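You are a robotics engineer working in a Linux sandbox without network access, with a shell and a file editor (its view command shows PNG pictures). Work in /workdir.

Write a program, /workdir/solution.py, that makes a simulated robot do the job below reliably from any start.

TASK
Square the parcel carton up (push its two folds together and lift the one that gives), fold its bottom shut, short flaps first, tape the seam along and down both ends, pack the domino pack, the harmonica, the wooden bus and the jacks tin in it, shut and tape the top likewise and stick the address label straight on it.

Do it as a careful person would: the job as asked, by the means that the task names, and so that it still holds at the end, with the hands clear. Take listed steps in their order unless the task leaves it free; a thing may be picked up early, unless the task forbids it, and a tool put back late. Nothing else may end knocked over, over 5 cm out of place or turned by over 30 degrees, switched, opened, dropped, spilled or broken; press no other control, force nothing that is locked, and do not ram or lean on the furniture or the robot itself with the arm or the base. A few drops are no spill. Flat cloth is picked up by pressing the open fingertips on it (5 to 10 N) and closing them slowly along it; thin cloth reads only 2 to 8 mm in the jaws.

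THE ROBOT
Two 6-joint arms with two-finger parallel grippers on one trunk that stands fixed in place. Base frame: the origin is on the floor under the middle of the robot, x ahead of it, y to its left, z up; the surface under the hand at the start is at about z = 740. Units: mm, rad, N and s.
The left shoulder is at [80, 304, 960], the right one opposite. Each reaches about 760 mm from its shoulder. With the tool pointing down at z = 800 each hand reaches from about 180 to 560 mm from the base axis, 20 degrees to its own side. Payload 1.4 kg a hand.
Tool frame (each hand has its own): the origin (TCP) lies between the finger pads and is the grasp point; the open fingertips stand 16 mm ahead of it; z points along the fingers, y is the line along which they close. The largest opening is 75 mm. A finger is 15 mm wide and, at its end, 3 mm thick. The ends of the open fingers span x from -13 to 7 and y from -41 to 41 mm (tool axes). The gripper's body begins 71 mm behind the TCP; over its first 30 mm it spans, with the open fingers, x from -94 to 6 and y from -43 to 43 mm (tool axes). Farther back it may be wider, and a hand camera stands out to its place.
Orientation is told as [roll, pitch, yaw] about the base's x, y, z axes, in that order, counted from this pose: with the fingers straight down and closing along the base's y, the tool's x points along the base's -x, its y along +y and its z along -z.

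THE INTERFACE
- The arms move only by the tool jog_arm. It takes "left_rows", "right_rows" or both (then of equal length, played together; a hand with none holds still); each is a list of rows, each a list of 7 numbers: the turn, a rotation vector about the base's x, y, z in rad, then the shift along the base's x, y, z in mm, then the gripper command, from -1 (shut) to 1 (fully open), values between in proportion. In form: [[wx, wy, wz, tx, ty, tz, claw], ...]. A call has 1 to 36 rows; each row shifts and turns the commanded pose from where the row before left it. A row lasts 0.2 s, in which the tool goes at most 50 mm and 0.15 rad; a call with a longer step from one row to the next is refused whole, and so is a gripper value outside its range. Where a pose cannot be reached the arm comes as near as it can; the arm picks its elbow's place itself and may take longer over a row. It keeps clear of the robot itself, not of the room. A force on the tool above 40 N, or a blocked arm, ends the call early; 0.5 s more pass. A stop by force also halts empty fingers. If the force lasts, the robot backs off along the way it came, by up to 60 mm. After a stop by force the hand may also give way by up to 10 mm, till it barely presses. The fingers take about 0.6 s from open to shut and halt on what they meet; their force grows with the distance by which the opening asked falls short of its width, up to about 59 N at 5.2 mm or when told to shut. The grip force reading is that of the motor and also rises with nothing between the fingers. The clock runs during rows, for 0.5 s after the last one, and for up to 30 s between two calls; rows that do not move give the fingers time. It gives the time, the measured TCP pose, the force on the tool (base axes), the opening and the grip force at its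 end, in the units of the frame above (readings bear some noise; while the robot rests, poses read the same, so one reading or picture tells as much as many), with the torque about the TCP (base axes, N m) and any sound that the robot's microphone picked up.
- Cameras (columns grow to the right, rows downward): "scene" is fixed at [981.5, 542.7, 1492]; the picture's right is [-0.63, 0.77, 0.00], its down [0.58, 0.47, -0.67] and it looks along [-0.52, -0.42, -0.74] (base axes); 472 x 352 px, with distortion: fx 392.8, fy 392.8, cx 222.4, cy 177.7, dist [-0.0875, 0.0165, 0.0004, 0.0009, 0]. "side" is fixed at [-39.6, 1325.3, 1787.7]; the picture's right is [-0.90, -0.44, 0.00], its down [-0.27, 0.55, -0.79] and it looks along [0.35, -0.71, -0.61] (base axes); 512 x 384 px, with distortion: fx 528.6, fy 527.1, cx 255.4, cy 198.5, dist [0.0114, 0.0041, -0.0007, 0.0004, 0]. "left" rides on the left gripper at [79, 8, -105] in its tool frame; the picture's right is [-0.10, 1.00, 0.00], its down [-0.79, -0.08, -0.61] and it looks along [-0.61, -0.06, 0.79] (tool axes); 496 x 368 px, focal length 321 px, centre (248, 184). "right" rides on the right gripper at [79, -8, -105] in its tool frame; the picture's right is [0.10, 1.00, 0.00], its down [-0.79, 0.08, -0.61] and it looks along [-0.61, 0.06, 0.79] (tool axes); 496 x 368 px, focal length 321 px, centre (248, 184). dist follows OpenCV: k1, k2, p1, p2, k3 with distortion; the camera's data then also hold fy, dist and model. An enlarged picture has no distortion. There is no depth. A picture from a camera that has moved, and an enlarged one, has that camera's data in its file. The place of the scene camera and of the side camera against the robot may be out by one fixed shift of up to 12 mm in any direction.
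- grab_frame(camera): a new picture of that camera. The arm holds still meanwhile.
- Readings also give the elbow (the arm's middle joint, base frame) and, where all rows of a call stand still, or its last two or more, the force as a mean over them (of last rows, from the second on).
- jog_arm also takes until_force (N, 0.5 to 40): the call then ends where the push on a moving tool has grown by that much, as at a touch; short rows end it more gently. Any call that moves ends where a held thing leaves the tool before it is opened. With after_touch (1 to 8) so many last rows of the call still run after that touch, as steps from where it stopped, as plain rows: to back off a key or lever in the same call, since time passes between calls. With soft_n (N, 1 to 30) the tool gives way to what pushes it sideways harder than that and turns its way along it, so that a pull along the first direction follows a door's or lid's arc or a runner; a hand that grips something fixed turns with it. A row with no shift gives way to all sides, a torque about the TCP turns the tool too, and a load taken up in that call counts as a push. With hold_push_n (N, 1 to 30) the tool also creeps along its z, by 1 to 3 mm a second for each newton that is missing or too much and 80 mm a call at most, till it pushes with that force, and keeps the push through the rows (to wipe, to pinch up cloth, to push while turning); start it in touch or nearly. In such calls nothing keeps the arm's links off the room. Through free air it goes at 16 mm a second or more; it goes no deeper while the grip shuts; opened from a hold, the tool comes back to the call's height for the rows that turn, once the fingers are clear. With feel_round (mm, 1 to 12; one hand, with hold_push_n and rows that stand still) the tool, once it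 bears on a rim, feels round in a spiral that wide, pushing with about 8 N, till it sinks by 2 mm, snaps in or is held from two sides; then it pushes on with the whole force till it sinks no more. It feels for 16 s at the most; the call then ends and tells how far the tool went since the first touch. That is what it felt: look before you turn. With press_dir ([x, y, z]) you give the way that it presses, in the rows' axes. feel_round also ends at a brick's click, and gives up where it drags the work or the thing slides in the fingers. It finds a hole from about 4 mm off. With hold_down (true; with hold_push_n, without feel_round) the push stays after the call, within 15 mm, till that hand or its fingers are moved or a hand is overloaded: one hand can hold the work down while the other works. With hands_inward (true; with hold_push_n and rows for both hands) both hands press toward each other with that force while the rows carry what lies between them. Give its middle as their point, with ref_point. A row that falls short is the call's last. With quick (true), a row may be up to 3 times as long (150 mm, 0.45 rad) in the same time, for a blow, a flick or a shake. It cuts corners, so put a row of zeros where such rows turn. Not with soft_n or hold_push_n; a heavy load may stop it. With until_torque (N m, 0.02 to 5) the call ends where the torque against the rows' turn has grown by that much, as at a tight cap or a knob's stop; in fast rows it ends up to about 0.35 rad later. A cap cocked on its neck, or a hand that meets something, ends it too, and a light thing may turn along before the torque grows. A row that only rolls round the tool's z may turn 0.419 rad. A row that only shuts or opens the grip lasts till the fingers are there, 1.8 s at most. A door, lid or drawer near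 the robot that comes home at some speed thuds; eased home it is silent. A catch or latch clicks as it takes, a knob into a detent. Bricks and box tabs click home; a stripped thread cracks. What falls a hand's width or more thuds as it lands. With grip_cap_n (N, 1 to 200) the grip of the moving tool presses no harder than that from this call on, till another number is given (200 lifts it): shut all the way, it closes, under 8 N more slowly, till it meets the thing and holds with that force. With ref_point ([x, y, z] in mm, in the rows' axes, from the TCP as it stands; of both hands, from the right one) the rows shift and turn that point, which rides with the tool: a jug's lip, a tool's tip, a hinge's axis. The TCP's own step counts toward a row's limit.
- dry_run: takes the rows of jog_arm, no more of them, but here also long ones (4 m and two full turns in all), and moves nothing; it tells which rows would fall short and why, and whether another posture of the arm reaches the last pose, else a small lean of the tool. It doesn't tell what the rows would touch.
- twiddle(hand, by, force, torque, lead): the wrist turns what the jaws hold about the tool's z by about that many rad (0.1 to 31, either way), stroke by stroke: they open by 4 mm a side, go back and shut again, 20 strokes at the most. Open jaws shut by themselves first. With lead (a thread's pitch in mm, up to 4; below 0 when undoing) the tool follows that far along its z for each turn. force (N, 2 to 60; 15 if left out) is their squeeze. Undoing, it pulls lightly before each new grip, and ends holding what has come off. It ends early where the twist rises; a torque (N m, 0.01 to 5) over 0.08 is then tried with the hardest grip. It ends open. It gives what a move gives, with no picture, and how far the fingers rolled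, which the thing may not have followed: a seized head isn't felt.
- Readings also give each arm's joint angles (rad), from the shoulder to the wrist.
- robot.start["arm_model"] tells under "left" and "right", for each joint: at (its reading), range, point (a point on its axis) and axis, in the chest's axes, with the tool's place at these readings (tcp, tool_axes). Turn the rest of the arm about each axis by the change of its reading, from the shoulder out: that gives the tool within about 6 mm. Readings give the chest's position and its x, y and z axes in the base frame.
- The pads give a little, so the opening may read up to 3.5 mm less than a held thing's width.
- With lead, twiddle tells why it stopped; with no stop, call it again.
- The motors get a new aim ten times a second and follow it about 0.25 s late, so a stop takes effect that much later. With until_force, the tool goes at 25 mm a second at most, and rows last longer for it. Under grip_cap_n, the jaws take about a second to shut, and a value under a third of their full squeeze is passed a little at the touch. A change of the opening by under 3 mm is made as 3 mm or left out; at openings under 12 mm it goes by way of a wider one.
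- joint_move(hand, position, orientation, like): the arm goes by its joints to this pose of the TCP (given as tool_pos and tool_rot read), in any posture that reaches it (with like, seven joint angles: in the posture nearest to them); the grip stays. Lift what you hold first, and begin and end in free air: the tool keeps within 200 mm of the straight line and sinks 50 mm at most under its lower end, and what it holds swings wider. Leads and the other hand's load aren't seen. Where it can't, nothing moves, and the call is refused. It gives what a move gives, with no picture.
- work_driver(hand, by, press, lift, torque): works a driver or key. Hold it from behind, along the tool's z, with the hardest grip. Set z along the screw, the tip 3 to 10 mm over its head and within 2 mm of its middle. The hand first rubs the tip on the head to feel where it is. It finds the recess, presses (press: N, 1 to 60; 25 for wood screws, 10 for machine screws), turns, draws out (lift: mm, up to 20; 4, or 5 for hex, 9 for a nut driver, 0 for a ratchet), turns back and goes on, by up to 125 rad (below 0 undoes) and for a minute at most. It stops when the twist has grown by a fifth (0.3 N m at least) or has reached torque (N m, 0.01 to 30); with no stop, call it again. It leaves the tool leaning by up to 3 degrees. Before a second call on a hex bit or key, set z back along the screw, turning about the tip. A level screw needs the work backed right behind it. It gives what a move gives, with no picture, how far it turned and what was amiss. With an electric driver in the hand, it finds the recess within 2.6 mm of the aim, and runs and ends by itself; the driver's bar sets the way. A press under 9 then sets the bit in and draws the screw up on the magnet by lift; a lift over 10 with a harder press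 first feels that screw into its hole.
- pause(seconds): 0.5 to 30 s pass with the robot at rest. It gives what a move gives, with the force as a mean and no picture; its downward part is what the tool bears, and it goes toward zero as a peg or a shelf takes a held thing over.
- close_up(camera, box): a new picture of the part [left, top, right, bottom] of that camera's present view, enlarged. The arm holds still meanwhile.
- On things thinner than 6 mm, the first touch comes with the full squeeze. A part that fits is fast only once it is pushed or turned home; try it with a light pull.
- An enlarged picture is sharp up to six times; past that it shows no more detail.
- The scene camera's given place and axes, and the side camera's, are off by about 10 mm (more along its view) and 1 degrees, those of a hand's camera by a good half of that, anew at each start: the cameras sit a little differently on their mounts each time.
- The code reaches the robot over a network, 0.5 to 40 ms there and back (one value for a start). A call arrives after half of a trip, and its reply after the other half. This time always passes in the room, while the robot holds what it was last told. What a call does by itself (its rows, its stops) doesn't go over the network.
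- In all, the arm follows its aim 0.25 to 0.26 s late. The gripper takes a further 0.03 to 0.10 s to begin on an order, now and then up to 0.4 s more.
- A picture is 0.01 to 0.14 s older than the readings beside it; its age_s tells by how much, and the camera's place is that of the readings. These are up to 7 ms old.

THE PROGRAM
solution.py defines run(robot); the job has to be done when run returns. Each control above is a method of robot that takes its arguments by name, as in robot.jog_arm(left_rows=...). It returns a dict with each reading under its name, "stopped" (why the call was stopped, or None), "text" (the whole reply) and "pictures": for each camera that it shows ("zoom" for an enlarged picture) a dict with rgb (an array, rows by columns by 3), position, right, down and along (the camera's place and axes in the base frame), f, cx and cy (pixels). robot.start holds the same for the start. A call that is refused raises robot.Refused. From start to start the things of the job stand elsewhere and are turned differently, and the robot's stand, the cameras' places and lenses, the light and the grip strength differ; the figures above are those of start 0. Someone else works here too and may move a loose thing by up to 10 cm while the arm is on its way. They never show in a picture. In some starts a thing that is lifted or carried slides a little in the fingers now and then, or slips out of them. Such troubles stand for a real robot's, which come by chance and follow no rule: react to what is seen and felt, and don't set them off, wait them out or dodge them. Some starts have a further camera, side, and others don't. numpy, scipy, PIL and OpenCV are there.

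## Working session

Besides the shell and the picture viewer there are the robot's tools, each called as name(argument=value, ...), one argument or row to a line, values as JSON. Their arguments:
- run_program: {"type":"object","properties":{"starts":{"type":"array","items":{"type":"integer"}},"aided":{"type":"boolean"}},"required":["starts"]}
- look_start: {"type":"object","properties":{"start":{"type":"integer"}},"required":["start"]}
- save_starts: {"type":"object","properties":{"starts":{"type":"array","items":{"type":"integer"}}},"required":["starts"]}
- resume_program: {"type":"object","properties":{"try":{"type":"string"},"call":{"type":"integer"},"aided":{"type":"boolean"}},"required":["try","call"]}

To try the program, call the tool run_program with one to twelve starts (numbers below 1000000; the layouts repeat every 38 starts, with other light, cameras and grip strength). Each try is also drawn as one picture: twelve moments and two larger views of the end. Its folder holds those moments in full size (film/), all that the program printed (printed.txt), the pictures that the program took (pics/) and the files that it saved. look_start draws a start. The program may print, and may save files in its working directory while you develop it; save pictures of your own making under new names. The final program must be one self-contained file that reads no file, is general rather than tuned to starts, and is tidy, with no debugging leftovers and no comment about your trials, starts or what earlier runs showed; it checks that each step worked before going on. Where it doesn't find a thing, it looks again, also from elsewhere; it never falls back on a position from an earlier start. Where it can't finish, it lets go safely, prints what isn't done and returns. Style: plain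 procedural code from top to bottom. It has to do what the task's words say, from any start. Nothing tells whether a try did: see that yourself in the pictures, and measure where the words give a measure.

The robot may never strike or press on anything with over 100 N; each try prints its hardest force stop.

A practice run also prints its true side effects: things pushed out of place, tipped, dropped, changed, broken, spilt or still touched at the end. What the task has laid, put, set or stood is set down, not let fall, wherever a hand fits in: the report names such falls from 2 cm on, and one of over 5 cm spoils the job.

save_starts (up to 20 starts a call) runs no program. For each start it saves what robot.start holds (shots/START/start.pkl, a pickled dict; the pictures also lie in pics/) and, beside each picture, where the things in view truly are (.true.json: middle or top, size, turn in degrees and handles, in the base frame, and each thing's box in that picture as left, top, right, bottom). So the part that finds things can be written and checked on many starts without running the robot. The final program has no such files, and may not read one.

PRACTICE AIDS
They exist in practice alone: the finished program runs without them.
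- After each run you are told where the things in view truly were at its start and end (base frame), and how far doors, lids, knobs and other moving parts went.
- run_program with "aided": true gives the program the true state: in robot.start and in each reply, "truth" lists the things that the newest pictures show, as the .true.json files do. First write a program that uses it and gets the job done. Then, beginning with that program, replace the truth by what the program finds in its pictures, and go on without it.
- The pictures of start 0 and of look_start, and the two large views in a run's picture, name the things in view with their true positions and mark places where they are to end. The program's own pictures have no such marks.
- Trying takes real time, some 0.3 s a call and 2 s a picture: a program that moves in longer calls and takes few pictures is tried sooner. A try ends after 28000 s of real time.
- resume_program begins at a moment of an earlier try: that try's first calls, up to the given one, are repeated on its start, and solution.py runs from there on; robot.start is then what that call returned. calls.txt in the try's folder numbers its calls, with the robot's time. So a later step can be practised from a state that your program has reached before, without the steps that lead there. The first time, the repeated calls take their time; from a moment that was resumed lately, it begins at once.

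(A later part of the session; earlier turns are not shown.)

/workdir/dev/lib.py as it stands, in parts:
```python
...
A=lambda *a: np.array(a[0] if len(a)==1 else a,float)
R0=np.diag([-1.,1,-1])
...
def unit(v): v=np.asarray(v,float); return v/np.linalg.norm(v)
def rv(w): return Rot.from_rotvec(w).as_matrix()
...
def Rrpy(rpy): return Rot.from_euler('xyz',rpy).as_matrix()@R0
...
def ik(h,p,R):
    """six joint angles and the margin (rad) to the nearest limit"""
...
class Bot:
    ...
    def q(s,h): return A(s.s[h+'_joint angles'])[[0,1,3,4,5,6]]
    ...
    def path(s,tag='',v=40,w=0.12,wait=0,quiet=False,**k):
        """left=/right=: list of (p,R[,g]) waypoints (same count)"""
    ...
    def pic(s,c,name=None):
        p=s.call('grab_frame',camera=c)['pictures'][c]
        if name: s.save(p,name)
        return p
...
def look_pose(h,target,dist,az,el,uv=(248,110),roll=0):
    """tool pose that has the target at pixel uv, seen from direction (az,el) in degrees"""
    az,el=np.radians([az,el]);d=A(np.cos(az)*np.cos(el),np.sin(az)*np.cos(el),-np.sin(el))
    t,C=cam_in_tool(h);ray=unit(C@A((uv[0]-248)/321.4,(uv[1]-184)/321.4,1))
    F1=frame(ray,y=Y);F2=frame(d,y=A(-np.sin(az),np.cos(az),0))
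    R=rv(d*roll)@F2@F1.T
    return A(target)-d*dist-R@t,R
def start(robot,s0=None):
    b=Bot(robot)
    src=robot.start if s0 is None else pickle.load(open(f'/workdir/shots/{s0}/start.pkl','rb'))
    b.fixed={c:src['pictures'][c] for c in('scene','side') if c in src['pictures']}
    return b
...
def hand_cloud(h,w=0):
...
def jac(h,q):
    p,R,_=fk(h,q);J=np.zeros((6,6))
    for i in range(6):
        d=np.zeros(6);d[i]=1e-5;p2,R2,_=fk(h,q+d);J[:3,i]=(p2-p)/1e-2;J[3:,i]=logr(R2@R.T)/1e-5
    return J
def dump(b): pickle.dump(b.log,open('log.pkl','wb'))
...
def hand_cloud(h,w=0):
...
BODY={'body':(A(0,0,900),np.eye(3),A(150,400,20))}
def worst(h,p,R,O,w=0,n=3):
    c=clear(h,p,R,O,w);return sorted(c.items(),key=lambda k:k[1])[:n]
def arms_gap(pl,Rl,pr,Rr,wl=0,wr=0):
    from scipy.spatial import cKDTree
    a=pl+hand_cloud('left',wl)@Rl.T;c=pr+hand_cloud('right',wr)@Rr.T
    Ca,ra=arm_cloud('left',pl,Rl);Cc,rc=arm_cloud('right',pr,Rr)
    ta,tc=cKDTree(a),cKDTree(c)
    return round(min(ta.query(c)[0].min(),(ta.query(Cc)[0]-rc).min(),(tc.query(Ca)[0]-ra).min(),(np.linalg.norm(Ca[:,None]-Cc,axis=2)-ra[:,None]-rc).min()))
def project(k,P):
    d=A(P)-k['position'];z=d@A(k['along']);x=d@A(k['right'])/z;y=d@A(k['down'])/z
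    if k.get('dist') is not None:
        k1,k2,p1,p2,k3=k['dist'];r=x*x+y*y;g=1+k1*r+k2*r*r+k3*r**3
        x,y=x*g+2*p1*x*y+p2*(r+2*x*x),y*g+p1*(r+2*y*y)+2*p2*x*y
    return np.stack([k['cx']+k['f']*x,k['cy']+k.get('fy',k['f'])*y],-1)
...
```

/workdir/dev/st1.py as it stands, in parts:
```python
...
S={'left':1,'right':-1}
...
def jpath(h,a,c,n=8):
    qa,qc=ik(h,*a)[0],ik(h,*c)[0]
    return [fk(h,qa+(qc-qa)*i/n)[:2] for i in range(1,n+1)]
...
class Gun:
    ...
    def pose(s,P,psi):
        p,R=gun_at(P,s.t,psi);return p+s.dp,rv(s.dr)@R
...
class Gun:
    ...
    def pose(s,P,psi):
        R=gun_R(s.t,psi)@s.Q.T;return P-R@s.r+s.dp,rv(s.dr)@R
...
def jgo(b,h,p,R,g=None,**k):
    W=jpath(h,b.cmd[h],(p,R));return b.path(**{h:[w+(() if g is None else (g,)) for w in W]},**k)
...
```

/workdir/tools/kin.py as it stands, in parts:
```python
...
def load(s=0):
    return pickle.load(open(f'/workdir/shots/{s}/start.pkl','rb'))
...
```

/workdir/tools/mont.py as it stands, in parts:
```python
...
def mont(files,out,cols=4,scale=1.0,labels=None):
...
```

View /workdir/v/a.png

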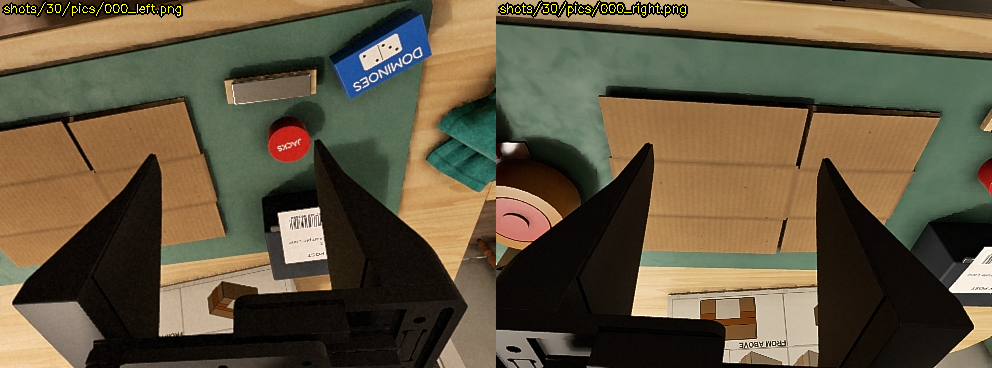

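```bash
cd /workdir; cat > dev/boxpnp.py <<'E'
"""true pose of a camera from the truth boxes (dev only)"""
from lib import *
from scipy.optimize import least_squares
SG=A([[i,j,k] for i in(-1,1) for j in(-1,1) for k in(-1,1)])
def things3d(T):
    out=[]
    for t in T:
        if 'box' not in t: continue
        n=t['name']
        if 'size' in t and 'centre' in t and t.get('tilt',0)==0 and 'gun' not in n and 'shirt' not in n and len(t['size'])==3:
            P=A(t['centre'])+(SG*A(t['size'])/2)@rv(Z*np.radians(t['yaw'])).T
            out.append((n,P,t['box']))
        elif 'flap' in n and abs(t['now'])<.5:
            ax=unit(t['axis']);e=A(t['centre'])-A(t['pivot']);e=unit(e-ax*(e@ax));L=214 if('front' in n or 'back' in n) else 144
            P=A(t['centre'])+(SG*A(L/2,38,1.75))@A([ax,e,np.cross(ax,e)]);out.append((n,P,t['box']))
    return out
def camR(k): return np.c_[k['right'],k['down'],k['along']]
def pnp(k,T,verbose=False):
    H,W=k['rgb'].shape[:2];S=things3d(T);C0=camR(k);p0=A(k['position'])
    def cam(x):
        C=rv(x[3:])@C0;return dict(k,position=p0+x[:3],right=C[:,0],down=C[:,1],along=C[:,2])
    def res(x,named=False):
        c=cam(x);r=[];nm=[]
        for n,P,b in S:
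            if ((P-c['position'])@c['along']).min()<20: continue
            uv=project(c,P);m=np.r_[uv.min(0),uv.max(0)]
            for i in range(4):
                if 0<b[i]<(W,H)[i%2]: r.append(m[i]-b[i]);nm.append(n[-16:]+str(i))
        return (nm,A(r)) if named else np.r_[r,x[:3]/100,x[3:]/.5]
    try: s=least_squares(res,np.zeros(6),x_scale=[1,1,1,.003,.003,.003],loss='soft_l1',f_scale=.7)
    except ValueError: return None
    nm,r=res(s.x,True)
    if verbose: print(dict(zip(nm,r.round(1).tolist())))
    cov=np.linalg.inv(s.jac.T@s.jac)*.36
    return s.x,cam(s.x),len(r),np.median(np.abs(r)) if len(r) else 9,np.sqrt(np.diag(cov))
if __name__=='__main__':
    import glob
    for s in range(0,38,2):
        P=pickle.load(open(f'/workdir/shots/{s}/start.pkl','rb'))
        for h in('left','right'):
            T=json.load(open(glob.glob(f'/workdir/shots/{s}/pics/*{h}.true.json')[0]))['things'];k=P['pictures'][h]
            o=pnp(k,T,s==30)
            if o is None: continue
            x,c,n,e,sd=o;p=A(P[h+'_tool_pos']);tipe=x[:3]+(rv(x[3:])-np.eye(3))@(p-k['position'])
            print(s,h[0],p,'dcam',x[:3],'drot',np.degrees(x[3:]),'dtcp',tipe,n,round(e,1),'sd',sd[:3].max().round(1),np.degrees(sd[3:]).max().round(1))
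E
python dev/boxpnp.py
```

```text
0 l [346.8 367.7 965.6] dcam [-10.7  -6.2   0.2] drot [-1.4  1.8  1.3] dtcp [-13.8  -7.2  -2. ] 33 2.1 sd 2.0 0.3
0 r [270.7 -36.2 966. ] dcam [ 1.7  0.6 -2.5] drot [-1.3  1.9 -0.5] dtcp [-1.8 -2.5 -5.2] 28 2.1 sd 3.2 0.5
2 l [351.5 180.2 965.7] dcam [49.5 -1.9 47.9] drot [ 0.7 10.6  1.9] dtcp [29.1  1.9 34.9] 32 3.7 sd 10.2 1.6
2 r [323.8 -84.  965.9] dcam [ 7.  -6.9  2. ] drot [-1.1  0.9  5.4] dtcp [ 4.2 -1.5  0.5] 29 1.5 sd 2.5 0.4
4 l [ 318.5  332.5 1024. ] dcam [ 4.2 -4.4 11.9] drot [0.6 3.7 3.7] dtcp [-2.5  1.8  6.9] 33 1.7 sd 6.3 0.9
4 r [273.  -10.1 966.4] dcam [ 2.9  4.7 -4.6] drot [-1.1 -0.1 -0. ] dtcp [ 3.1  2.7 -4.6] 20 1.2 sd 2.8 0.4
6 l [319.7 229.1 965.9] dcam [-11.   13.4  -4.6] drot [ 0.5 -4.3  1.9] dtcp [-3.1 17.   1.6] 37 2.1 sd 3.5 0.5
6 r [271.6 -36.2 965.6] dcam [3.9 3.4 0.4] drot [-1.4  1.1 -2.2] dtcp [ 2.1 -2.3 -1.3] 34 1.9 sd 2.3 0.4
8 l [243.7 486.5 965.7] dcam [10.8 31.  17.8] drot [-4.7  3.8 -2.6] dtcp [ 3.  18.8 13.8] 22 2.0 sd 11.1 1.9
8 r [ 313.6 -116.   966.1] dcam [ 4.4 -8.6  6.2] drot [-1.2  2.4 -1.3] dtcp [  0.1 -12.5   2.8] 28 1.4 sd 2.5 0.3
10 l [325.9 325.  965.5] dcam [-0.7 -3.9  5.4] drot [-0. -0.  3.] dtcp [-0.3  0.3  5.5] 41 2.0 sd 3.4 0.6
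10 r [274.3  15.5 966.1] dcam [-12.9  15.4  -0.8] drot [-2.9 -1.3 -1.4] dtcp [-10.4   8.2   0.8] 31 2.6 sd 2.1 0.3
12 l [235.7 318.2 965.3] dcam [-6.6  1.7  3.1] drot [-0.5 -1.6 -0.1] dtcp [-3.6  0.6  5.5] 37 1.5 sd 2.0 0.4
12 r [272.6  14.3 966.3] dcam [ 26.2 -63.1  -0.6] drot [6.5 2.9 2. ] dtcp [ 20.2 -48.3  -2.6] 19 1.7 sd 5.9 1.0
14 l [273.  286.  965.4] dcam [ 8.  17.1 27. ] drot [-1.9  1.6 -0.8] dtcp [ 4.8 12.5 25.2] 39 3.1 sd 5.1 0.9
14 r [272.2  26.  966.2] dcam [ 2.4 -5.3  5.3] drot [-0.8  0.7  3.9] dtcp [ 0.3 -1.5  4.2] 25 1.3 sd 2.7 0.4
16 l [ 302.4  141.1 1017.1] dcam [ 7.9 11.3 -6.8] drot [-0.3 -0.3 -2. ] dtcp [ 8.   7.9 -6.3] 38 1.9 sd 3.6 0.4
16 r [ 278.5 -432.4  964.4] dcam [ 6.1 11.1  4.3] drot [ 0.7  0.2 -4.3] dtcp [6.1 6.5 4.1] 17 1.0 sd 3.0 0.6
18 l [361.8 280.2 965.7] dcam [43.7 34.5 13.5] drot [-4.6 10.8 -1.9] dtcp [22.1 23.1  1.3] 32 4.2 sd 4.4 0.7
18 r [324.5 -83.1 965.8] dcam [ -8.9 -14.1  11.3] drot [-1.3  0.9  2.7] dtcp [-10.9 -12.9   9.9] 26 1.1 sd 2.2 0.3
20 l [282.4 342.5 965.4] dcam [15.   2.  14.5] drot [-1.3  4.3  2.1] dtcp [7.3 2.4 8.9] 37 2.1 sd 4.0 0.8
20 r [272.5 -15.2 966.2] dcam [ 1.8 -3.8 -7.2] drot [-1.7  0.4 -1.3] dtcp [ 1.2 -8.7 -8. ] 18 1.7 sd 2.9 0.5
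22 l [337.4 278.5 965.6] dcam [16.5 19.6 20.1] drot [-2.   5.6 -1.5] dtcp [ 5.6 14.  13.3] 35 2.0 sd 3.0 0.5
22 r [ 267.5  -60.5 1006.4] dcam [-26.4  30.2 -11.7] drot [-7.1 -3.  -2.1] dtcp [-21.   14.4  -7.3] 23 2.1 sd 6.3 0.9
24 l [237.4 488.5 994.8] dcam [  3.3  21.  -30. ] drot [-3.7  0.9 -1.9] dtcp [  1.2  11.6 -30.5] 24 3.1 sd 4.8 0.9
24 r [263.2 -68.2 965.8] dcam [-14.8  24.6  -7.4] drot [ 1.3 -3.9 -5.7] dtcp [-7.3 18.9 -1.7] 28 0.8 sd 1.5 0.2
26 l [327.9 221.9 965.4] dcam [ 6.7 -1.4  8.9] drot [-1.   1.   1.4] dtcp [ 5.  -1.3  7.6] 36 3.8 sd 4.7 0.7
26 r [322.7 -91.1 965.9] dcam [  3.1 -18.    6.4] drot [1.3 3.5 0.1] dtcp [ -3.4 -15.5   1.9] 20 1.5 sd 2.7 0.4
28 l [303.2 253.  965.6] dcam [ 0.2 20.7 -3.5] drot [-0.8  1.1  0.6] dtcp [-1.7 20.1 -4.8] 33 1.5 sd 2.1 0.3
28 r [266.7 -63.6 965.5] dcam [-41.5  55.1  11.4] drot [-7.  -4.6 -3. ] dtcp [-33.3  38.4  18.1] 27 2.9 sd 6.6 0.9
{'parcel carton0': -41.9, 'parcel carton1': -0.2, 'parcel carton2': -2.5, 'parcel carton3': 16.1, 'domino pack0': -1.3, 'domino pack1': 2.9, 'domino pack2': -0.1, 'domino pack3': 3.2, 'harmonica0': -0.5, 'harmonica1': -0.3, 'harmonica2': 0.5, 'harmonica3': 1.2, 'jacks tin0': -7.6, 'jacks tin1': -5.1, 'jacks tin2': 2.3, 'jacks tin3': 6.1, 'address label0': -2.8, 'address label1': -0.3, 'address label2': 9.8, 'address label3': -0.1, 'back bottom flap1': -3.1, 'back bottom flap2': 0.6, 'back bottom flap3': 2.4, 'ront bottom flap0': 1.6, 'ront bottom flap1': -0.7, 'ront bottom flap2': -0.5, 'ront bottom flap3': 3.0, 'left bottom flap0': 0.7, 'left bottom flap1': -1.3, 'left bottom flap2': -1.2, 'left bottom flap3': -2.8, 'packing board2': 2.3, 'packing board3': 4.2, 'on back top flap1': -9.3, 'on back top flap2': 53.0, 'on back top flap3': -5.3}
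30 l [ 275.6  285.1 1000.5] dcam [-1.7 19.3 11.6] drot [-0.4 -0.2 -3.3] dtcp [-1.9 14.  11.9] 36 2.4 sd 3.0 0.5
{'harmonica0': -1.0, 'harmonica1': -10.7, 'harmonica3': 5.0, 'jacks tin0': -2.1, 'jacks tin1': -12.5, 'jacks tin3': 2.8, 'address label0': 3.1, 'address label1': -0.9, 'address label3': -1.0, 'back bottom flap0': 0.8, 'back bottom flap1': 4.7, 'back bottom flap2': -1.9, 'back bottom flap3': 0.8, 'ront bottom flap0': -5.0, 'ront bottom flap1': 1.4, 'ront bottom flap2': 1.5, 'ront bottom flap3': 3.1, 'left bottom flap0': 0.1, 'left bottom flap1': -0.1, 'left bottom flap2': 1.5, 'left bottom flap3': -1.4, 'packing board1': -0.3, 'packing board3': 3.1, 'on back top flap0': -12.9, 'on back top flap1': -1.3, 'on back top flap2': 2.3, 'on back top flap3': -0.5}
30 r [271.1 -29.1 965.9] dcam [-14.5  24.9  -2.9] drot [ 0.6 -2.8 -3.2] dtcp [-9.1 21.5  1.1] 27 1.5 sd 2.5 0.4
32 l [258.1 375.1 965.5] dcam [-4.   3.5 -2.3] drot [-1.1 -2.7  3. ] dtcp [1.2 5.9 1.7] 40 0.9 sd 1.5 0.3
32 r [273.3  -1.9 966.2] dcam [ -3.7 -49.2 -59.7] drot [ 0.7 -5.5  3.9] dtcp [  5.1 -42.3 -51.6] 18 4.4 sd 3.7 0.6
34 l [291.6 161.8 993.4] dcam [-9.  -8.3  4.9] drot [-1.7 -0.3  2. ] dtcp [-8.2 -8.6  5.6] 38 0.7 sd 2.1 0.4
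34 r [ 309.6 -125.2  965.8] dcam [-14.8  20.4  11.4] drot [-2.7 -0.3 -1. ] dtcp [-14.   14.1  11.6] 31 3.0 sd 5.2 0.5
36 l [ 300.4  146.1 1025.7] dcam [24.3 14.3 19. ] drot [0.1 5.1 1. ] dtcp [14.8 15.8 12.3] 39 3.6 sd 8.5 1.2
36 r [265.5 -63.2 966. ] dcam [ 0.9  2.3 -4.1] drot [ 0.7  1.1 -1.5] dtcp [-1.   1.5 -5.5] 31 1.0 sd 1.9 0.3
```

```bash
cd /workdir; python -c "import cv2,scipy,numpy,sys;print(cv2.__version__,scipy.__version__,numpy.__version__,sys.version);print(cv2.SIFT_create)"; cat > solution.py <<'E'
import sys;sys.path.insert(0,'/workdir/dev')
from st1 import *
def run(robot):
    b=start(robot);rng=np.random.default_rng(5);out=[]
    T={t['name']:t for t in robot.start['truth']};B=A(T['packing board']['centre'])
    b.path(left=[([300,380,1050],R0,1)],right=[([300,-380,1050],R0,1)],quiet=True)
    for h in('left','right'):
        n=0
        while n<26:
            tgt=A(B[0]+rng.uniform(-40,60),B[1]+S[h]*rng.uniform(-50,200),749)
            p,R=look_pose(h,tgt,rng.uniform(260,420),rng.uniform(-75,75),rng.uniform(45,115),roll=rng.uniform(-1.5,1.5))
            if ik(h,p,R)[1]<.1: continue
            o='right' if h=='left' else 'left';ok=True
            for w in jpath(h,b.cmd[h],(p,R),10):
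                P=w[0]+hand_cloud(h,75)@w[1].T
                if P[:,2].min()<850 or P[:,0].max()>B[0]+190 or worst(h,*w,BODY,75)[0][1]<50 or arms_gap(*(w+b.cmd[o] if h=='left' else b.cmd[o]+w),75,75)<70: ok=False;break
            if not ok: continue
            jgo(b,h,p,R,quiet=True,v=50,w=.15,wait=2);k=b.pic(h);n+=1
            out.append((h,k,b.q(h),b.pose(h),b.cmd[h],b.last['truth']))
        jgo(b,h,A(300,380*S[h],1050),R0,quiet=True)
    pickle.dump(out,open('views.pkl','wb'))
E
```

```text
4.12.0 1.16.1 2.3.5 3.13.15 (main, Aug  5 2026, 12:25:43) [GCC 15.3.0]
<built-in function SIFT_create>
```

run_program(
  starts=[30,4],
  aided=true,
)

```text
start 30: the program ran to its end; ended at 2 s after 1 calls; force stops 0; side effects: none; picture: runs/080_start30/film.png
truly, at the start (base frame, mm): parcel carton middle [455.0, 105.0, 751.0], turned -90.0 degrees; domino pack middle [321.0, 433.0, 763.0], turned -67.0 degrees; parcel carton inside top [415.0, 105.0, 827.0], turned -90.0 degrees; harmonica middle [335.0, 315.0, 759.0], turned -93.0 degrees; wooden bus middle [419.0, -409.0, 764.0], turned 57.0 degrees; jacks tin middle [406.0, 328.0, 763.0], turned -79.0 degrees; address label middle [523.0, 340.0, 824.0], turned -90.0 degrees; parcel carton back bottom flap middle [371.0, -45.0, 760.0], turned to 0.0 degrees (shut 90.0, open 0.0); parcel carton right bottom flap middle [375.0, -80.0, 753.0], turned to -0.0 degrees (shut 90.0, open 0.0); parcel carton front bottom flap middle [371.0, 105.0, 751.0], turned to 0.0 degrees (shut 90.0, open 0.0); parcel carton back wall middle [455.0, -45.0, 760.0], turned to 178.0 degrees (shut 90.0, open 0.0); parcel carton left bottom flap middle [375.0, 140.0, 757.0], turned to 0.0 degrees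 (shut 90.0, open 0.0); parcel carton right wall middle [455.0, -80.0, 753.0], turned to 2.0 degrees (shut 90.0, open 0.0); packing board middle [455.0, 30.0, 744.0], turned -90.0 degrees; parcel carton left wall middle [455.0, 140.0, 757.0], turned to 2.0 degrees (shut 90.0, open 0.0); parcel carton back top flap middle [539.0, -45.0, 760.0], turned to 0.0 degrees (shut 90.0, open 0.0)
truly, at the end (base frame, mm): parcel carton middle [455.0, 105.0, 751.0], turned -90.0 degrees; domino pack middle [321.0, 433.0, 763.0], turned -67.0 degrees; parcel carton inside top [415.0, 105.0, 827.0], turned -90.0 degrees; harmonica middle [335.0, 315.0, 759.0], turned -93.0 degrees; wooden bus middle [419.0, -409.0, 764.0], turned 57.0 degrees; jacks tin middle [406.0, 328.0, 763.0], turned -79.0 degrees; address label middle [523.0, 340.0, 824.0], turned -90.0 degrees; red tape gun middle [439.0, -271.0, 778.0], turned 2.0 degrees; parcel carton left bottom flap middle [375.0, 140.0, 757.0], turned to 0.0 degrees (shut 90.0, open 0.0); label feeder middle [556.0, 340.0, 786.0], turned -90.0 degrees; parcel carton right bottom flap middle [375.0, -80.0, 753.0], turned to -0.0 degrees (shut 90.0, open 0.0); parcel carton front bottom flap middle [371.0, 105.0, 751.0], turned to 0.0 degrees (shut 90.0, open 0.0); parcel carton left wall middle [455.0, 140.0, 757.0], turned to 2.0 degrees (shut 90.0, open 0.0); parcel carton back bottom flap middle [371.0, -45.0, 760.0], turned to 0.0 degrees (shut 90.0, open 0.0); parcel carton right wall middle [455.0, -80.0, 753.0], turned to 2.0 degrees (shut 90.0, open 0.0); teal painting shirt middle [431.0, 629.0, 772.0], its own corners (two of the hem, then the upper outer ends) [[346.0, 615.0, 742.0], [423.0, 633.0, 741.0], [479.0, 531.0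, 741.0], [374.0, 703.0, 741.0]], the middle of its top edge [521.0, 602.0, 742.0], 20% lying open
truly, parts that move: parcel carton back bottom flap turns from 90 (shut) to 0 (open) degrees: 0 at the start, 0 to 0 on the way, 0 at the end; parcel carton right bottom flap turns from 90 (shut) to 0 (open) degrees: -0 at the start, -0 to -0 on the way, -0 at the end; parcel carton front bottom flap turns from 90 (shut) to 0 (open) degrees: 0 at the start, 0 to 0 on the way, 0 at the end; parcel carton back wall turns from 90 (shut) to 0 (open) degrees: 178 at the start, 178 to 178 on the way, 178 at the end; parcel carton left bottom flap turns from 90 (shut) to 0 (open) degrees: 0 at the start, 0 to 0 on the way, 0 at the end; parcel carton right wall turns from 90 (shut) to 0 (open) degrees: 2 at the start, 2 to 2 on the way, 2 at the end; parcel carton left wall turns from 90 (shut) to 0 (open) degrees: 2 at the start, 2 to 2 on the way, 2 at the end; parcel carton back top flap turns from 90 (shut) to 0 (open) degrees: 0 at the start, 0 to 0 on the way, 0 at the end
   UNREACH left [ 300.  380. 1050.] [-0.27, 0.12, 1.41, 1.6, 1.57, -0.27] -0.07
   UNREACH right [ 300. -380. 1050.] [-0.27, 0.12, 1.41, 1.6, 1.57, -0.27] -0.07
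[1] t=2.1  SHORT     l [ 292.7  352.9 1034.7] err [ -7.3 -27.1 -15.3] [ 0.6 -0.4  0.3] F [-1.5 -0.2 -1.4] w 75.1 0.0
    r [ 295.6 -309.6 1032.5] err [ -4.4  70.4 -17.5] [-0.2 -0.1 -0.1] F [-2.2  0.4 -0.9] w 75.1 0.1
    ! left hand out of reach, approached as far as the arm can: row 8 (row 8: joint 4 at its end (1 is at the shoulder); short by 11.0 m
rm can: row 8 (row 8: joint 4 at its end (1 is at the shoulder); short by 11.0 mm and 0.0 rad)

start 4: the program ran to its end; ended at 2 s after 1 calls; force stops 0; side effects: none; picture: runs/080_start4/film.png
truly, at the start (base frame, mm): parcel carton middle [455.0, 105.0, 751.0], turned -90.0 degrees; domino pack middle [312.0, 396.0, 763.0], turned -157.0 degrees; parcel carton inside top [415.0, 105.0, 827.0], turned -90.0 degrees; harmonica middle [306.0, 283.0, 759.0], turned 11.0 degrees; wooden bus middle [540.0, -407.0, 764.0], turned -173.0 degrees; jacks tin middle [515.0, 456.0, 763.0], turned -170.0 degrees; address label middle [523.0, 340.0, 824.0], turned -90.0 degrees; parcel carton back bottom flap middle [371.0, -45.0, 760.0], turned to 0.0 degrees (shut 90.0, open 0.0); parcel carton right bottom flap middle [375.0, -80.0, 753.0], turned to -0.0 degrees (shut 90.0, open 0.0); parcel carton front bottom flap middle [371.0, 105.0, 751.0], turned to 0.0 degrees (shut 90.0, open 0.0); parcel carton back wall middle [455.0, -45.0, 760.0], turned to 178.0 degrees (shut 90.0, open 0.0); parcel carton left bottom flap middle [375.0, 140.0, 757.0], turned to 0.0 degrees (shut 90.0, open 0.0); parcel carton right wall middle [455.0, -80.0, 753.0], turned to 2.0 degrees (shut 90.0, open 0.0); packing board middle [455.0, 30.0, 744.0], turned -90.0 degrees; parcel carton left wall middle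 [455.0, 140.0, 757.0], turned to 2.0 degrees (shut 90.0, open 0.0); parcel carton back top flap middle [539.0, -45.0, 760.0], turned to 0.0 degrees (shut 90.0, open 0.0)
truly, at the end (base frame, mm): parcel carton middle [455.0, 105.0, 751.0], turned -90.0 degrees; domino pack middle [312.0, 396.0, 763.0], turned -157.0 degrees; parcel carton inside top [415.0, 105.0, 827.0], turned -90.0 degrees; harmonica middle [306.0, 283.0, 759.0], turned 11.0 degrees; wooden bus middle [540.0, -407.0, 764.0], turned -173.0 degrees; jacks tin middle [515.0, 456.0, 763.0], turned -170.0 degrees; address label middle [523.0, 340.0, 824.0], turned -90.0 degrees; parcel carton right bottom flap middle [375.0, -80.0, 753.0], turned to -0.0 degrees (shut 90.0, open 0.0); red tape gun middle [439.0, -271.0, 778.0], turned 2.0 degrees; parcel carton back bottom flap middle [371.0, -45.0, 760.0], turned to 0.0 degrees (shut 90.0, open 0.0); parcel carton right wall middle [455.0, -80.0, 753.0], turned to 2.0 degrees (shut 90.0, open 0.0); parcel carton back wall middle [455.0, -45.0, 760.0], turned to 178.0 degrees (shut 90.0, open 0.0); label feeder middle [556.0, 340.0, 786.0], turned -90.0 degrees; parcel carton left bottom flap middle [375.0, 140.0, 757.0], turned to 0.0 degrees (shut 90.0, open 0.0); parcel carton left wall middle [455.0, 140.0, 757.0], turned to 2.0 degrees (shut 90.0, open 0.0); parcel carton right top flap middle [535.0, -80.0, 753.0], turned to -0.0 degrees (shut 90.0, open 0.0)
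truly, parts that move: parcel carton back bottom flap turns from 90 (shut) to 0 (open) degrees: 0 at the start, 0 to 0 on the way, 0 at the end; parcel carton right bottom flap turns from 90 (shut) to 0 (open) degrees: -0 at the start, -0 to -0 on the way, -0 at the end; parcel carton front bottom flap turns from 90 (shut) to 0 (open) degrees: 0 at the start, 0 to 0 on the way, 0 at the end; parcel carton back wall turns from 90 (shut) to 0 (open) degrees: 178 at the start, 178 to 178 on the way, 178 at the end; parcel carton left bottom flap turns from 90 (shut) to 0 (open) degrees: 0 at the start, 0 to 0 on the way, 0 at the end; parcel carton right wall turns from 90 (shut) to 0 (open) degrees: 2 at the start, 2 to 2 on the way, 2 at the end; parcel carton left wall turns from 90 (shut) to 0 (open) degrees: 2 at the start, 2 to 2 on the way, 2 at the end; parcel carton back top flap turns from 90 (shut) to 0 (open) degrees: 0 at the start, 0 to 0 on the way, 0 at the end
   UNREACH left [ 300.  380. 1050.] [-0.27, 0.12, 1.41, 1.6, 1.57, -0.27] -0.07
   UNREACH right [ 300. -380. 1050.] [-0.27, 0.12, 1.41, 1.6, 1.57, -0.27] -0.07
[1] t=1.6  SHORT     l [ 314.1  352.3 1032. ] err [ 14.1 -27.7 -18. ] [ 0.5 -0.9  0. ] F [ 0.3 -0.6 -1.3] w 75.0 0.0
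    r [ 285.  -194.1 1008.9] err [-15.  185.9 -41.1] [ 0.1 -0.1  0. ] F [1.2 1.6 0.3] w 75.0 0.1
    ! left hand out of reach, approached as far as the arm can: row 5 (row 5: joint 4 at its end (1 is at the shoulder); short by 7.0 mm
rm can: row 5 (row 5: joint 4 at its end (1 is at the shoulder); short by 7.0 mm and 0.0 rad)
```

```bash
cd /workdir; sed -i 's/b.path(left=\[(\[300,380,1050\],R0,1)\],right=\[(\[300,-380,1050\],R0,1)\],quiet=True)/RP=Rrpy([0,-.35,0]);b.path(left=[([330,380,1040],RP,1)],right=[([330,-380,1040],RP,1)],quiet=True)/; s/jgo(b,h,A(300,380\*S\[h\],1050),R0,quiet=True)/jgo(b,h,A(330,380*S[h],1040),RP,quiet=True)/' solution.py; grep -n RP solution.py | cut -c1-100; python -c "
import sys;sys.path.insert(0,'dev')
from lib import *
print(ik('left',A(330,380,1040),Rrpy([0,-.35,0])))"
```

```text
6:    RP=Rrpy([0,-.35,0]);b.path(left=[([330,380,1040],RP,1)],right=[([330,-380,1040],RP,1)],quiet=T
20:        jgo(b,h,A(330,380*S[h],1040),RP,quiet=True)
(array([-0.3, -0.1,  1.7,  1.2,  1.5, -0.3]), np.float64(0.30758474160172256))
```

run_program(
  starts=[30,4],
  aided=true,
)

```text
start 30: the program ran to its end; ended at 198 s after 107 calls; force stops 0; side effects: none; picture: runs/081_start30/film.png
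truly, at the start (base frame, mm): parcel carton middle [455.0, 105.0, 751.0], turned -90.0 degrees; domino pack middle [321.0, 433.0, 763.0], turned -67.0 degrees; parcel carton inside top [415.0, 105.0, 827.0], turned -90.0 degrees; harmonica middle [335.0, 315.0, 759.0], turned -93.0 degrees; wooden bus middle [419.0, -409.0, 764.0], turned 57.0 degrees; jacks tin middle [406.0, 328.0, 763.0], turned -79.0 degrees; address label middle [523.0, 340.0, 824.0], turned -90.0 degrees; parcel carton back bottom flap middle [371.0, -45.0, 760.0], turned to 0.0 degrees (shut 90.0, open 0.0); parcel carton right bottom flap middle [375.0, -80.0, 753.0], turned to -0.0 degrees (shut 90.0, open 0.0); parcel carton front bottom flap middle [371.0, 105.0, 751.0], turned to 0.0 degrees (shut 90.0, open 0.0); parcel carton back wall middle [455.0, -45.0, 760.0], turned to 178.0 degrees (shut 90.0, open 0.0); parcel carton left bottom flap middle [375.0, 140.0, 757.0], turned to 0.0 degrees (shut 90.0, open 0.0); parcel carton right wall middle [455.0, -80.0, 753.0], turned to 2.0 degrees (shut 90.0, open 0.0); packing board middle [455.0, 30.0, 744.0], turned -90.0 degrees; parcel carton left wall middle [455.0, 140.0, 757.0], turned to 2.0 degrees (shut 90.0, open 0.0); parcel carton back top flap middle [539.0, -45.0, 760.0], turned to 0.0 degrees (shut 90.0, open 0.0)
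truly, at the end (base frame, mm): parcel carton middle [455.0, 105.0, 751.0], turned -90.0 degrees; domino pack middle [321.0, 433.0, 763.0], turned -67.0 degrees; parcel carton inside top [415.0, 105.0, 827.0], turned -90.0 degrees; harmonica middle [335.0, 315.0, 759.0], turned -93.0 degrees; wooden bus middle [419.0, -409.0, 764.0], turned 57.0 degrees; jacks tin middle [406.0, 328.0, 763.0], turned -79.0 degrees; address label middle [523.0, 340.0, 824.0], turned -90.0 degrees; red tape gun middle [439.0, -271.0, 778.0], turned 2.0 degrees; label feeder middle [556.0, 340.0, 786.0], turned -90.0 degrees; parcel carton left bottom flap middle [375.0, 140.0, 757.0], turned to 0.0 degrees (shut 90.0, open 0.0); teal painting shirt middle [431.0, 629.0, 772.0], its own corners (two of the hem, then the upper outer ends) [[346.0, 615.0, 742.0], [423.0, 633.0, 741.0], [479.0, 531.0, 741.0], [374.0, 703.0, 741.0]], the middle of its top edge [521.0, 602.0, 742.0], 20% lying open; parcel carton left wall middle [455.0, 140.0, 757.0], turned to 2.0 degrees (shut 90.0, open 0.0); parcel carton front bottom flap middle [371.0, 105.0, 751.0], turned to 0.0 degrees (shut 90.0, open 0.0); parcel carton right bottom flap middle [375.0, -80.0, 753.0], turned to -0.0 degrees (shut 90.0, open 0.0); parcel carton left top flap middle [535.0, 140.0, 757.0], turned to 0.0 degrees (shut 90.0, open 0.0); parcel carton right wall middle [455.0, -80.0, 753.0], turned to 2.0 degrees (shut 90.0, open 0.0)
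truly, parts that move: parcel carton back bottom flap turns from 90 (shut) to 0 (open) degrees: 0 at the start, 0 to 0 on the way, 0 at the end; parcel carton right bottom flap turns from 90 (shut) to 0 (open) degrees: -0 at the start, -0 to -0 on the way, -0 at the end; parcel carton front bottom flap turns from 90 (shut) to 0 (open) degrees: 0 at the start, 0 to 0 on the way, 0 at the end; parcel carton back wall turns from 90 (shut) to 0 (open) degrees: 178 at the start, 178 to 178 on the way, 178 at the end; parcel carton left bottom flap turns from 90 (shut) to 0 (open) degrees: 0 at the start, 0 to 0 on the way, 0 at the end; parcel carton right wall turns from 90 (shut) to 0 (open) degrees: 2 at the start, 2 to 2 on the way, 2 at the end; parcel carton left wall turns from 90 (shut) to 0 (open) degrees: 2 at the start, 2 to 2 on the way, 2 at the end; parcel carton back top flap turns from 90 (shut) to 0 (open) degrees: 0 at the start, 0 to 0 on the way, 0 at the end

start 4: the program ran to its end; ended at 198 s after 107 calls; force stops 0; side effects: none; picture: runs/081_start4/film.png
truly, at the start (base frame, mm): parcel carton middle [455.0, 105.0, 751.0], turned -90.0 degrees; domino pack middle [312.0, 396.0, 763.0], turned -157.0 degrees; parcel carton inside top [415.0, 105.0, 827.0], turned -90.0 degrees; harmonica middle [306.0, 283.0, 759.0], turned 11.0 degrees; wooden bus middle [540.0, -407.0, 764.0], turned -173.0 degrees; jacks tin middle [515.0, 456.0, 763.0], turned -170.0 degrees; address label middle [523.0, 340.0, 824.0], turned -90.0 degrees; parcel carton back bottom flap middle [371.0, -45.0, 760.0], turned to 0.0 degrees (shut 90.0, open 0.0); parcel carton right bottom flap middle [375.0, -80.0, 753.0], turned to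 -0.0 degrees (shut 90.0, open 0.0); parcel carton front bottom flap middle [371.0, 105.0, 751.0], turned to 0.0 degrees (shut 90.0, open 0.0); parcel carton back wall middle [455.0, -45.0, 760.0], turned to 178.0 degrees (shut 90.0, open 0.0); parcel carton left bottom flap middle [375.0, 140.0, 757.0], turned to 0.0 degrees (shut 90.0, open 0.0); parcel carton right wall middle [455.0, -80.0, 753.0], turned to 2.0 degrees (shut 90.0, open 0.0); packing board middle [455.0, 30.0, 744.0], turned -90.0 degrees; parcel carton left wall middle [455.0, 140.0, 757.0], turned to 2.0 degrees (shut 90.0, open 0.0); parcel carton back top flap middle [539.0, -45.0, 760.0], turned to 0.0 degrees (shut 90.0, open 0.0)
truly, at the end (base frame, mm): parcel carton middle [455.0, 105.0, 751.0], turned -90.0 degrees; domino pack middle [312.0, 396.0, 763.0], turned -157.0 degrees; parcel carton inside top [415.0, 105.0, 827.0], turned -90.0 degrees; harmonica middle [306.0, 283.0, 759.0], turned 11.0 degrees; wooden bus middle [540.0, -407.0, 764.0], turned -173.0 degrees; jacks tin middle [515.0, 456.0, 763.0], turned -170.0 degrees; address label middle [523.0, 340.0, 824.0], turned -90.0 degrees; red tape gun middle [439.0, -271.0, 778.0], turned 2.0 degrees; label feeder middle [556.0, 340.0, 786.0], turned -90.0 degrees; parcel carton left bottom flap middle [375.0, 140.0, 757.0], turned to 0.0 degrees (shut 90.0, open 0.0); teal painting shirt middle [431.0, 629.0, 772.0], its own corners (two of the hem, then the upper outer ends) [[346.0, 615.0, 742.0], [423.0, 633.0, 741.0], [479.0, 531.0, 741.0], [374.0, 703.0, 741.0]], the middle of its top edge [521.0, 602.0, 742.0], 20% lying open; parcel carton left wall middle [455.0, 140.0, 757.0], turned to 2.0 degrees (shut 90.0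, open 0.0); parcel carton front bottom flap middle [371.0, 105.0, 751.0], turned to 0.0 degrees (shut 90.0, open 0.0); parcel carton right bottom flap middle [375.0, -80.0, 753.0], turned to -0.0 degrees (shut 90.0, open 0.0); parcel carton left top flap middle [535.0, 140.0, 757.0], turned to 0.0 degrees (shut 90.0, open 0.0); parcel carton right wall middle [455.0, -80.0, 753.0], turned to 2.0 degrees (shut 90.0, open 0.0)
truly, parts that move: parcel carton back bottom flap turns from 90 (shut) to 0 (open) degrees: 0 at the start, 0 to 0 on the way, 0 at the end; parcel carton right bottom flap turns from 90 (shut) to 0 (open) degrees: -0 at the start, -0 to -0 on the way, -0 at the end; parcel carton front bottom flap turns from 90 (shut) to 0 (open) degrees: 0 at the start, 0 to 0 on the way, 0 at the end; parcel carton back wall turns from 90 (shut) to 0 (open) degrees: 178 at the start, 178 to 178 on the way, 178 at the end; parcel carton left bottom flap turns from 90 (shut) to 0 (open) degrees: 0 at the start, 0 to 0 on the way, 0 at the end; parcel carton right wall turns from 90 (shut) to 0 (open) degrees: 2 at the start, 2 to 2 on the way, 2 at the end; parcel carton left wall turns from 90 (shut) to 0 (open) degrees: 2 at the start, 2 to 2 on the way, 2 at the end; parcel carton back top flap turns from 90 (shut) to 0 (open) degrees: 0 at the start, 0 to 0 on the way, 0 at the end
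```

```bash
cd /workdir; python - <<'E'
import pickle,sys,cv2
sys.path.insert(0,'tools');from mont import mont
V=pickle.load(open('runs/081_start30/views.pkl','rb'))
mont([v[1]['rgb'][:,:,::-1].copy() for v in V[0:52:5][:9]],'v/a.png',3,.67)
print({k:(v if k!='rgb' else v.shape) for k,v in V[0][1].items()})
E
```

```text
{'position': array([ 301.3,  303.4, 1009.1]), 'right': array([ 0.3477,  0.9224, -0.1678]), 'down': array([ 0.6092, -0.0862,  0.7883]), 'along': array([ 0.7127, -0.3763, -0.5919]), 'f': 321.4, 'cx': 248.0, 'cy': 184.0, 'age_s': 0.015, 'rgb': (368, 496, 3)}
```

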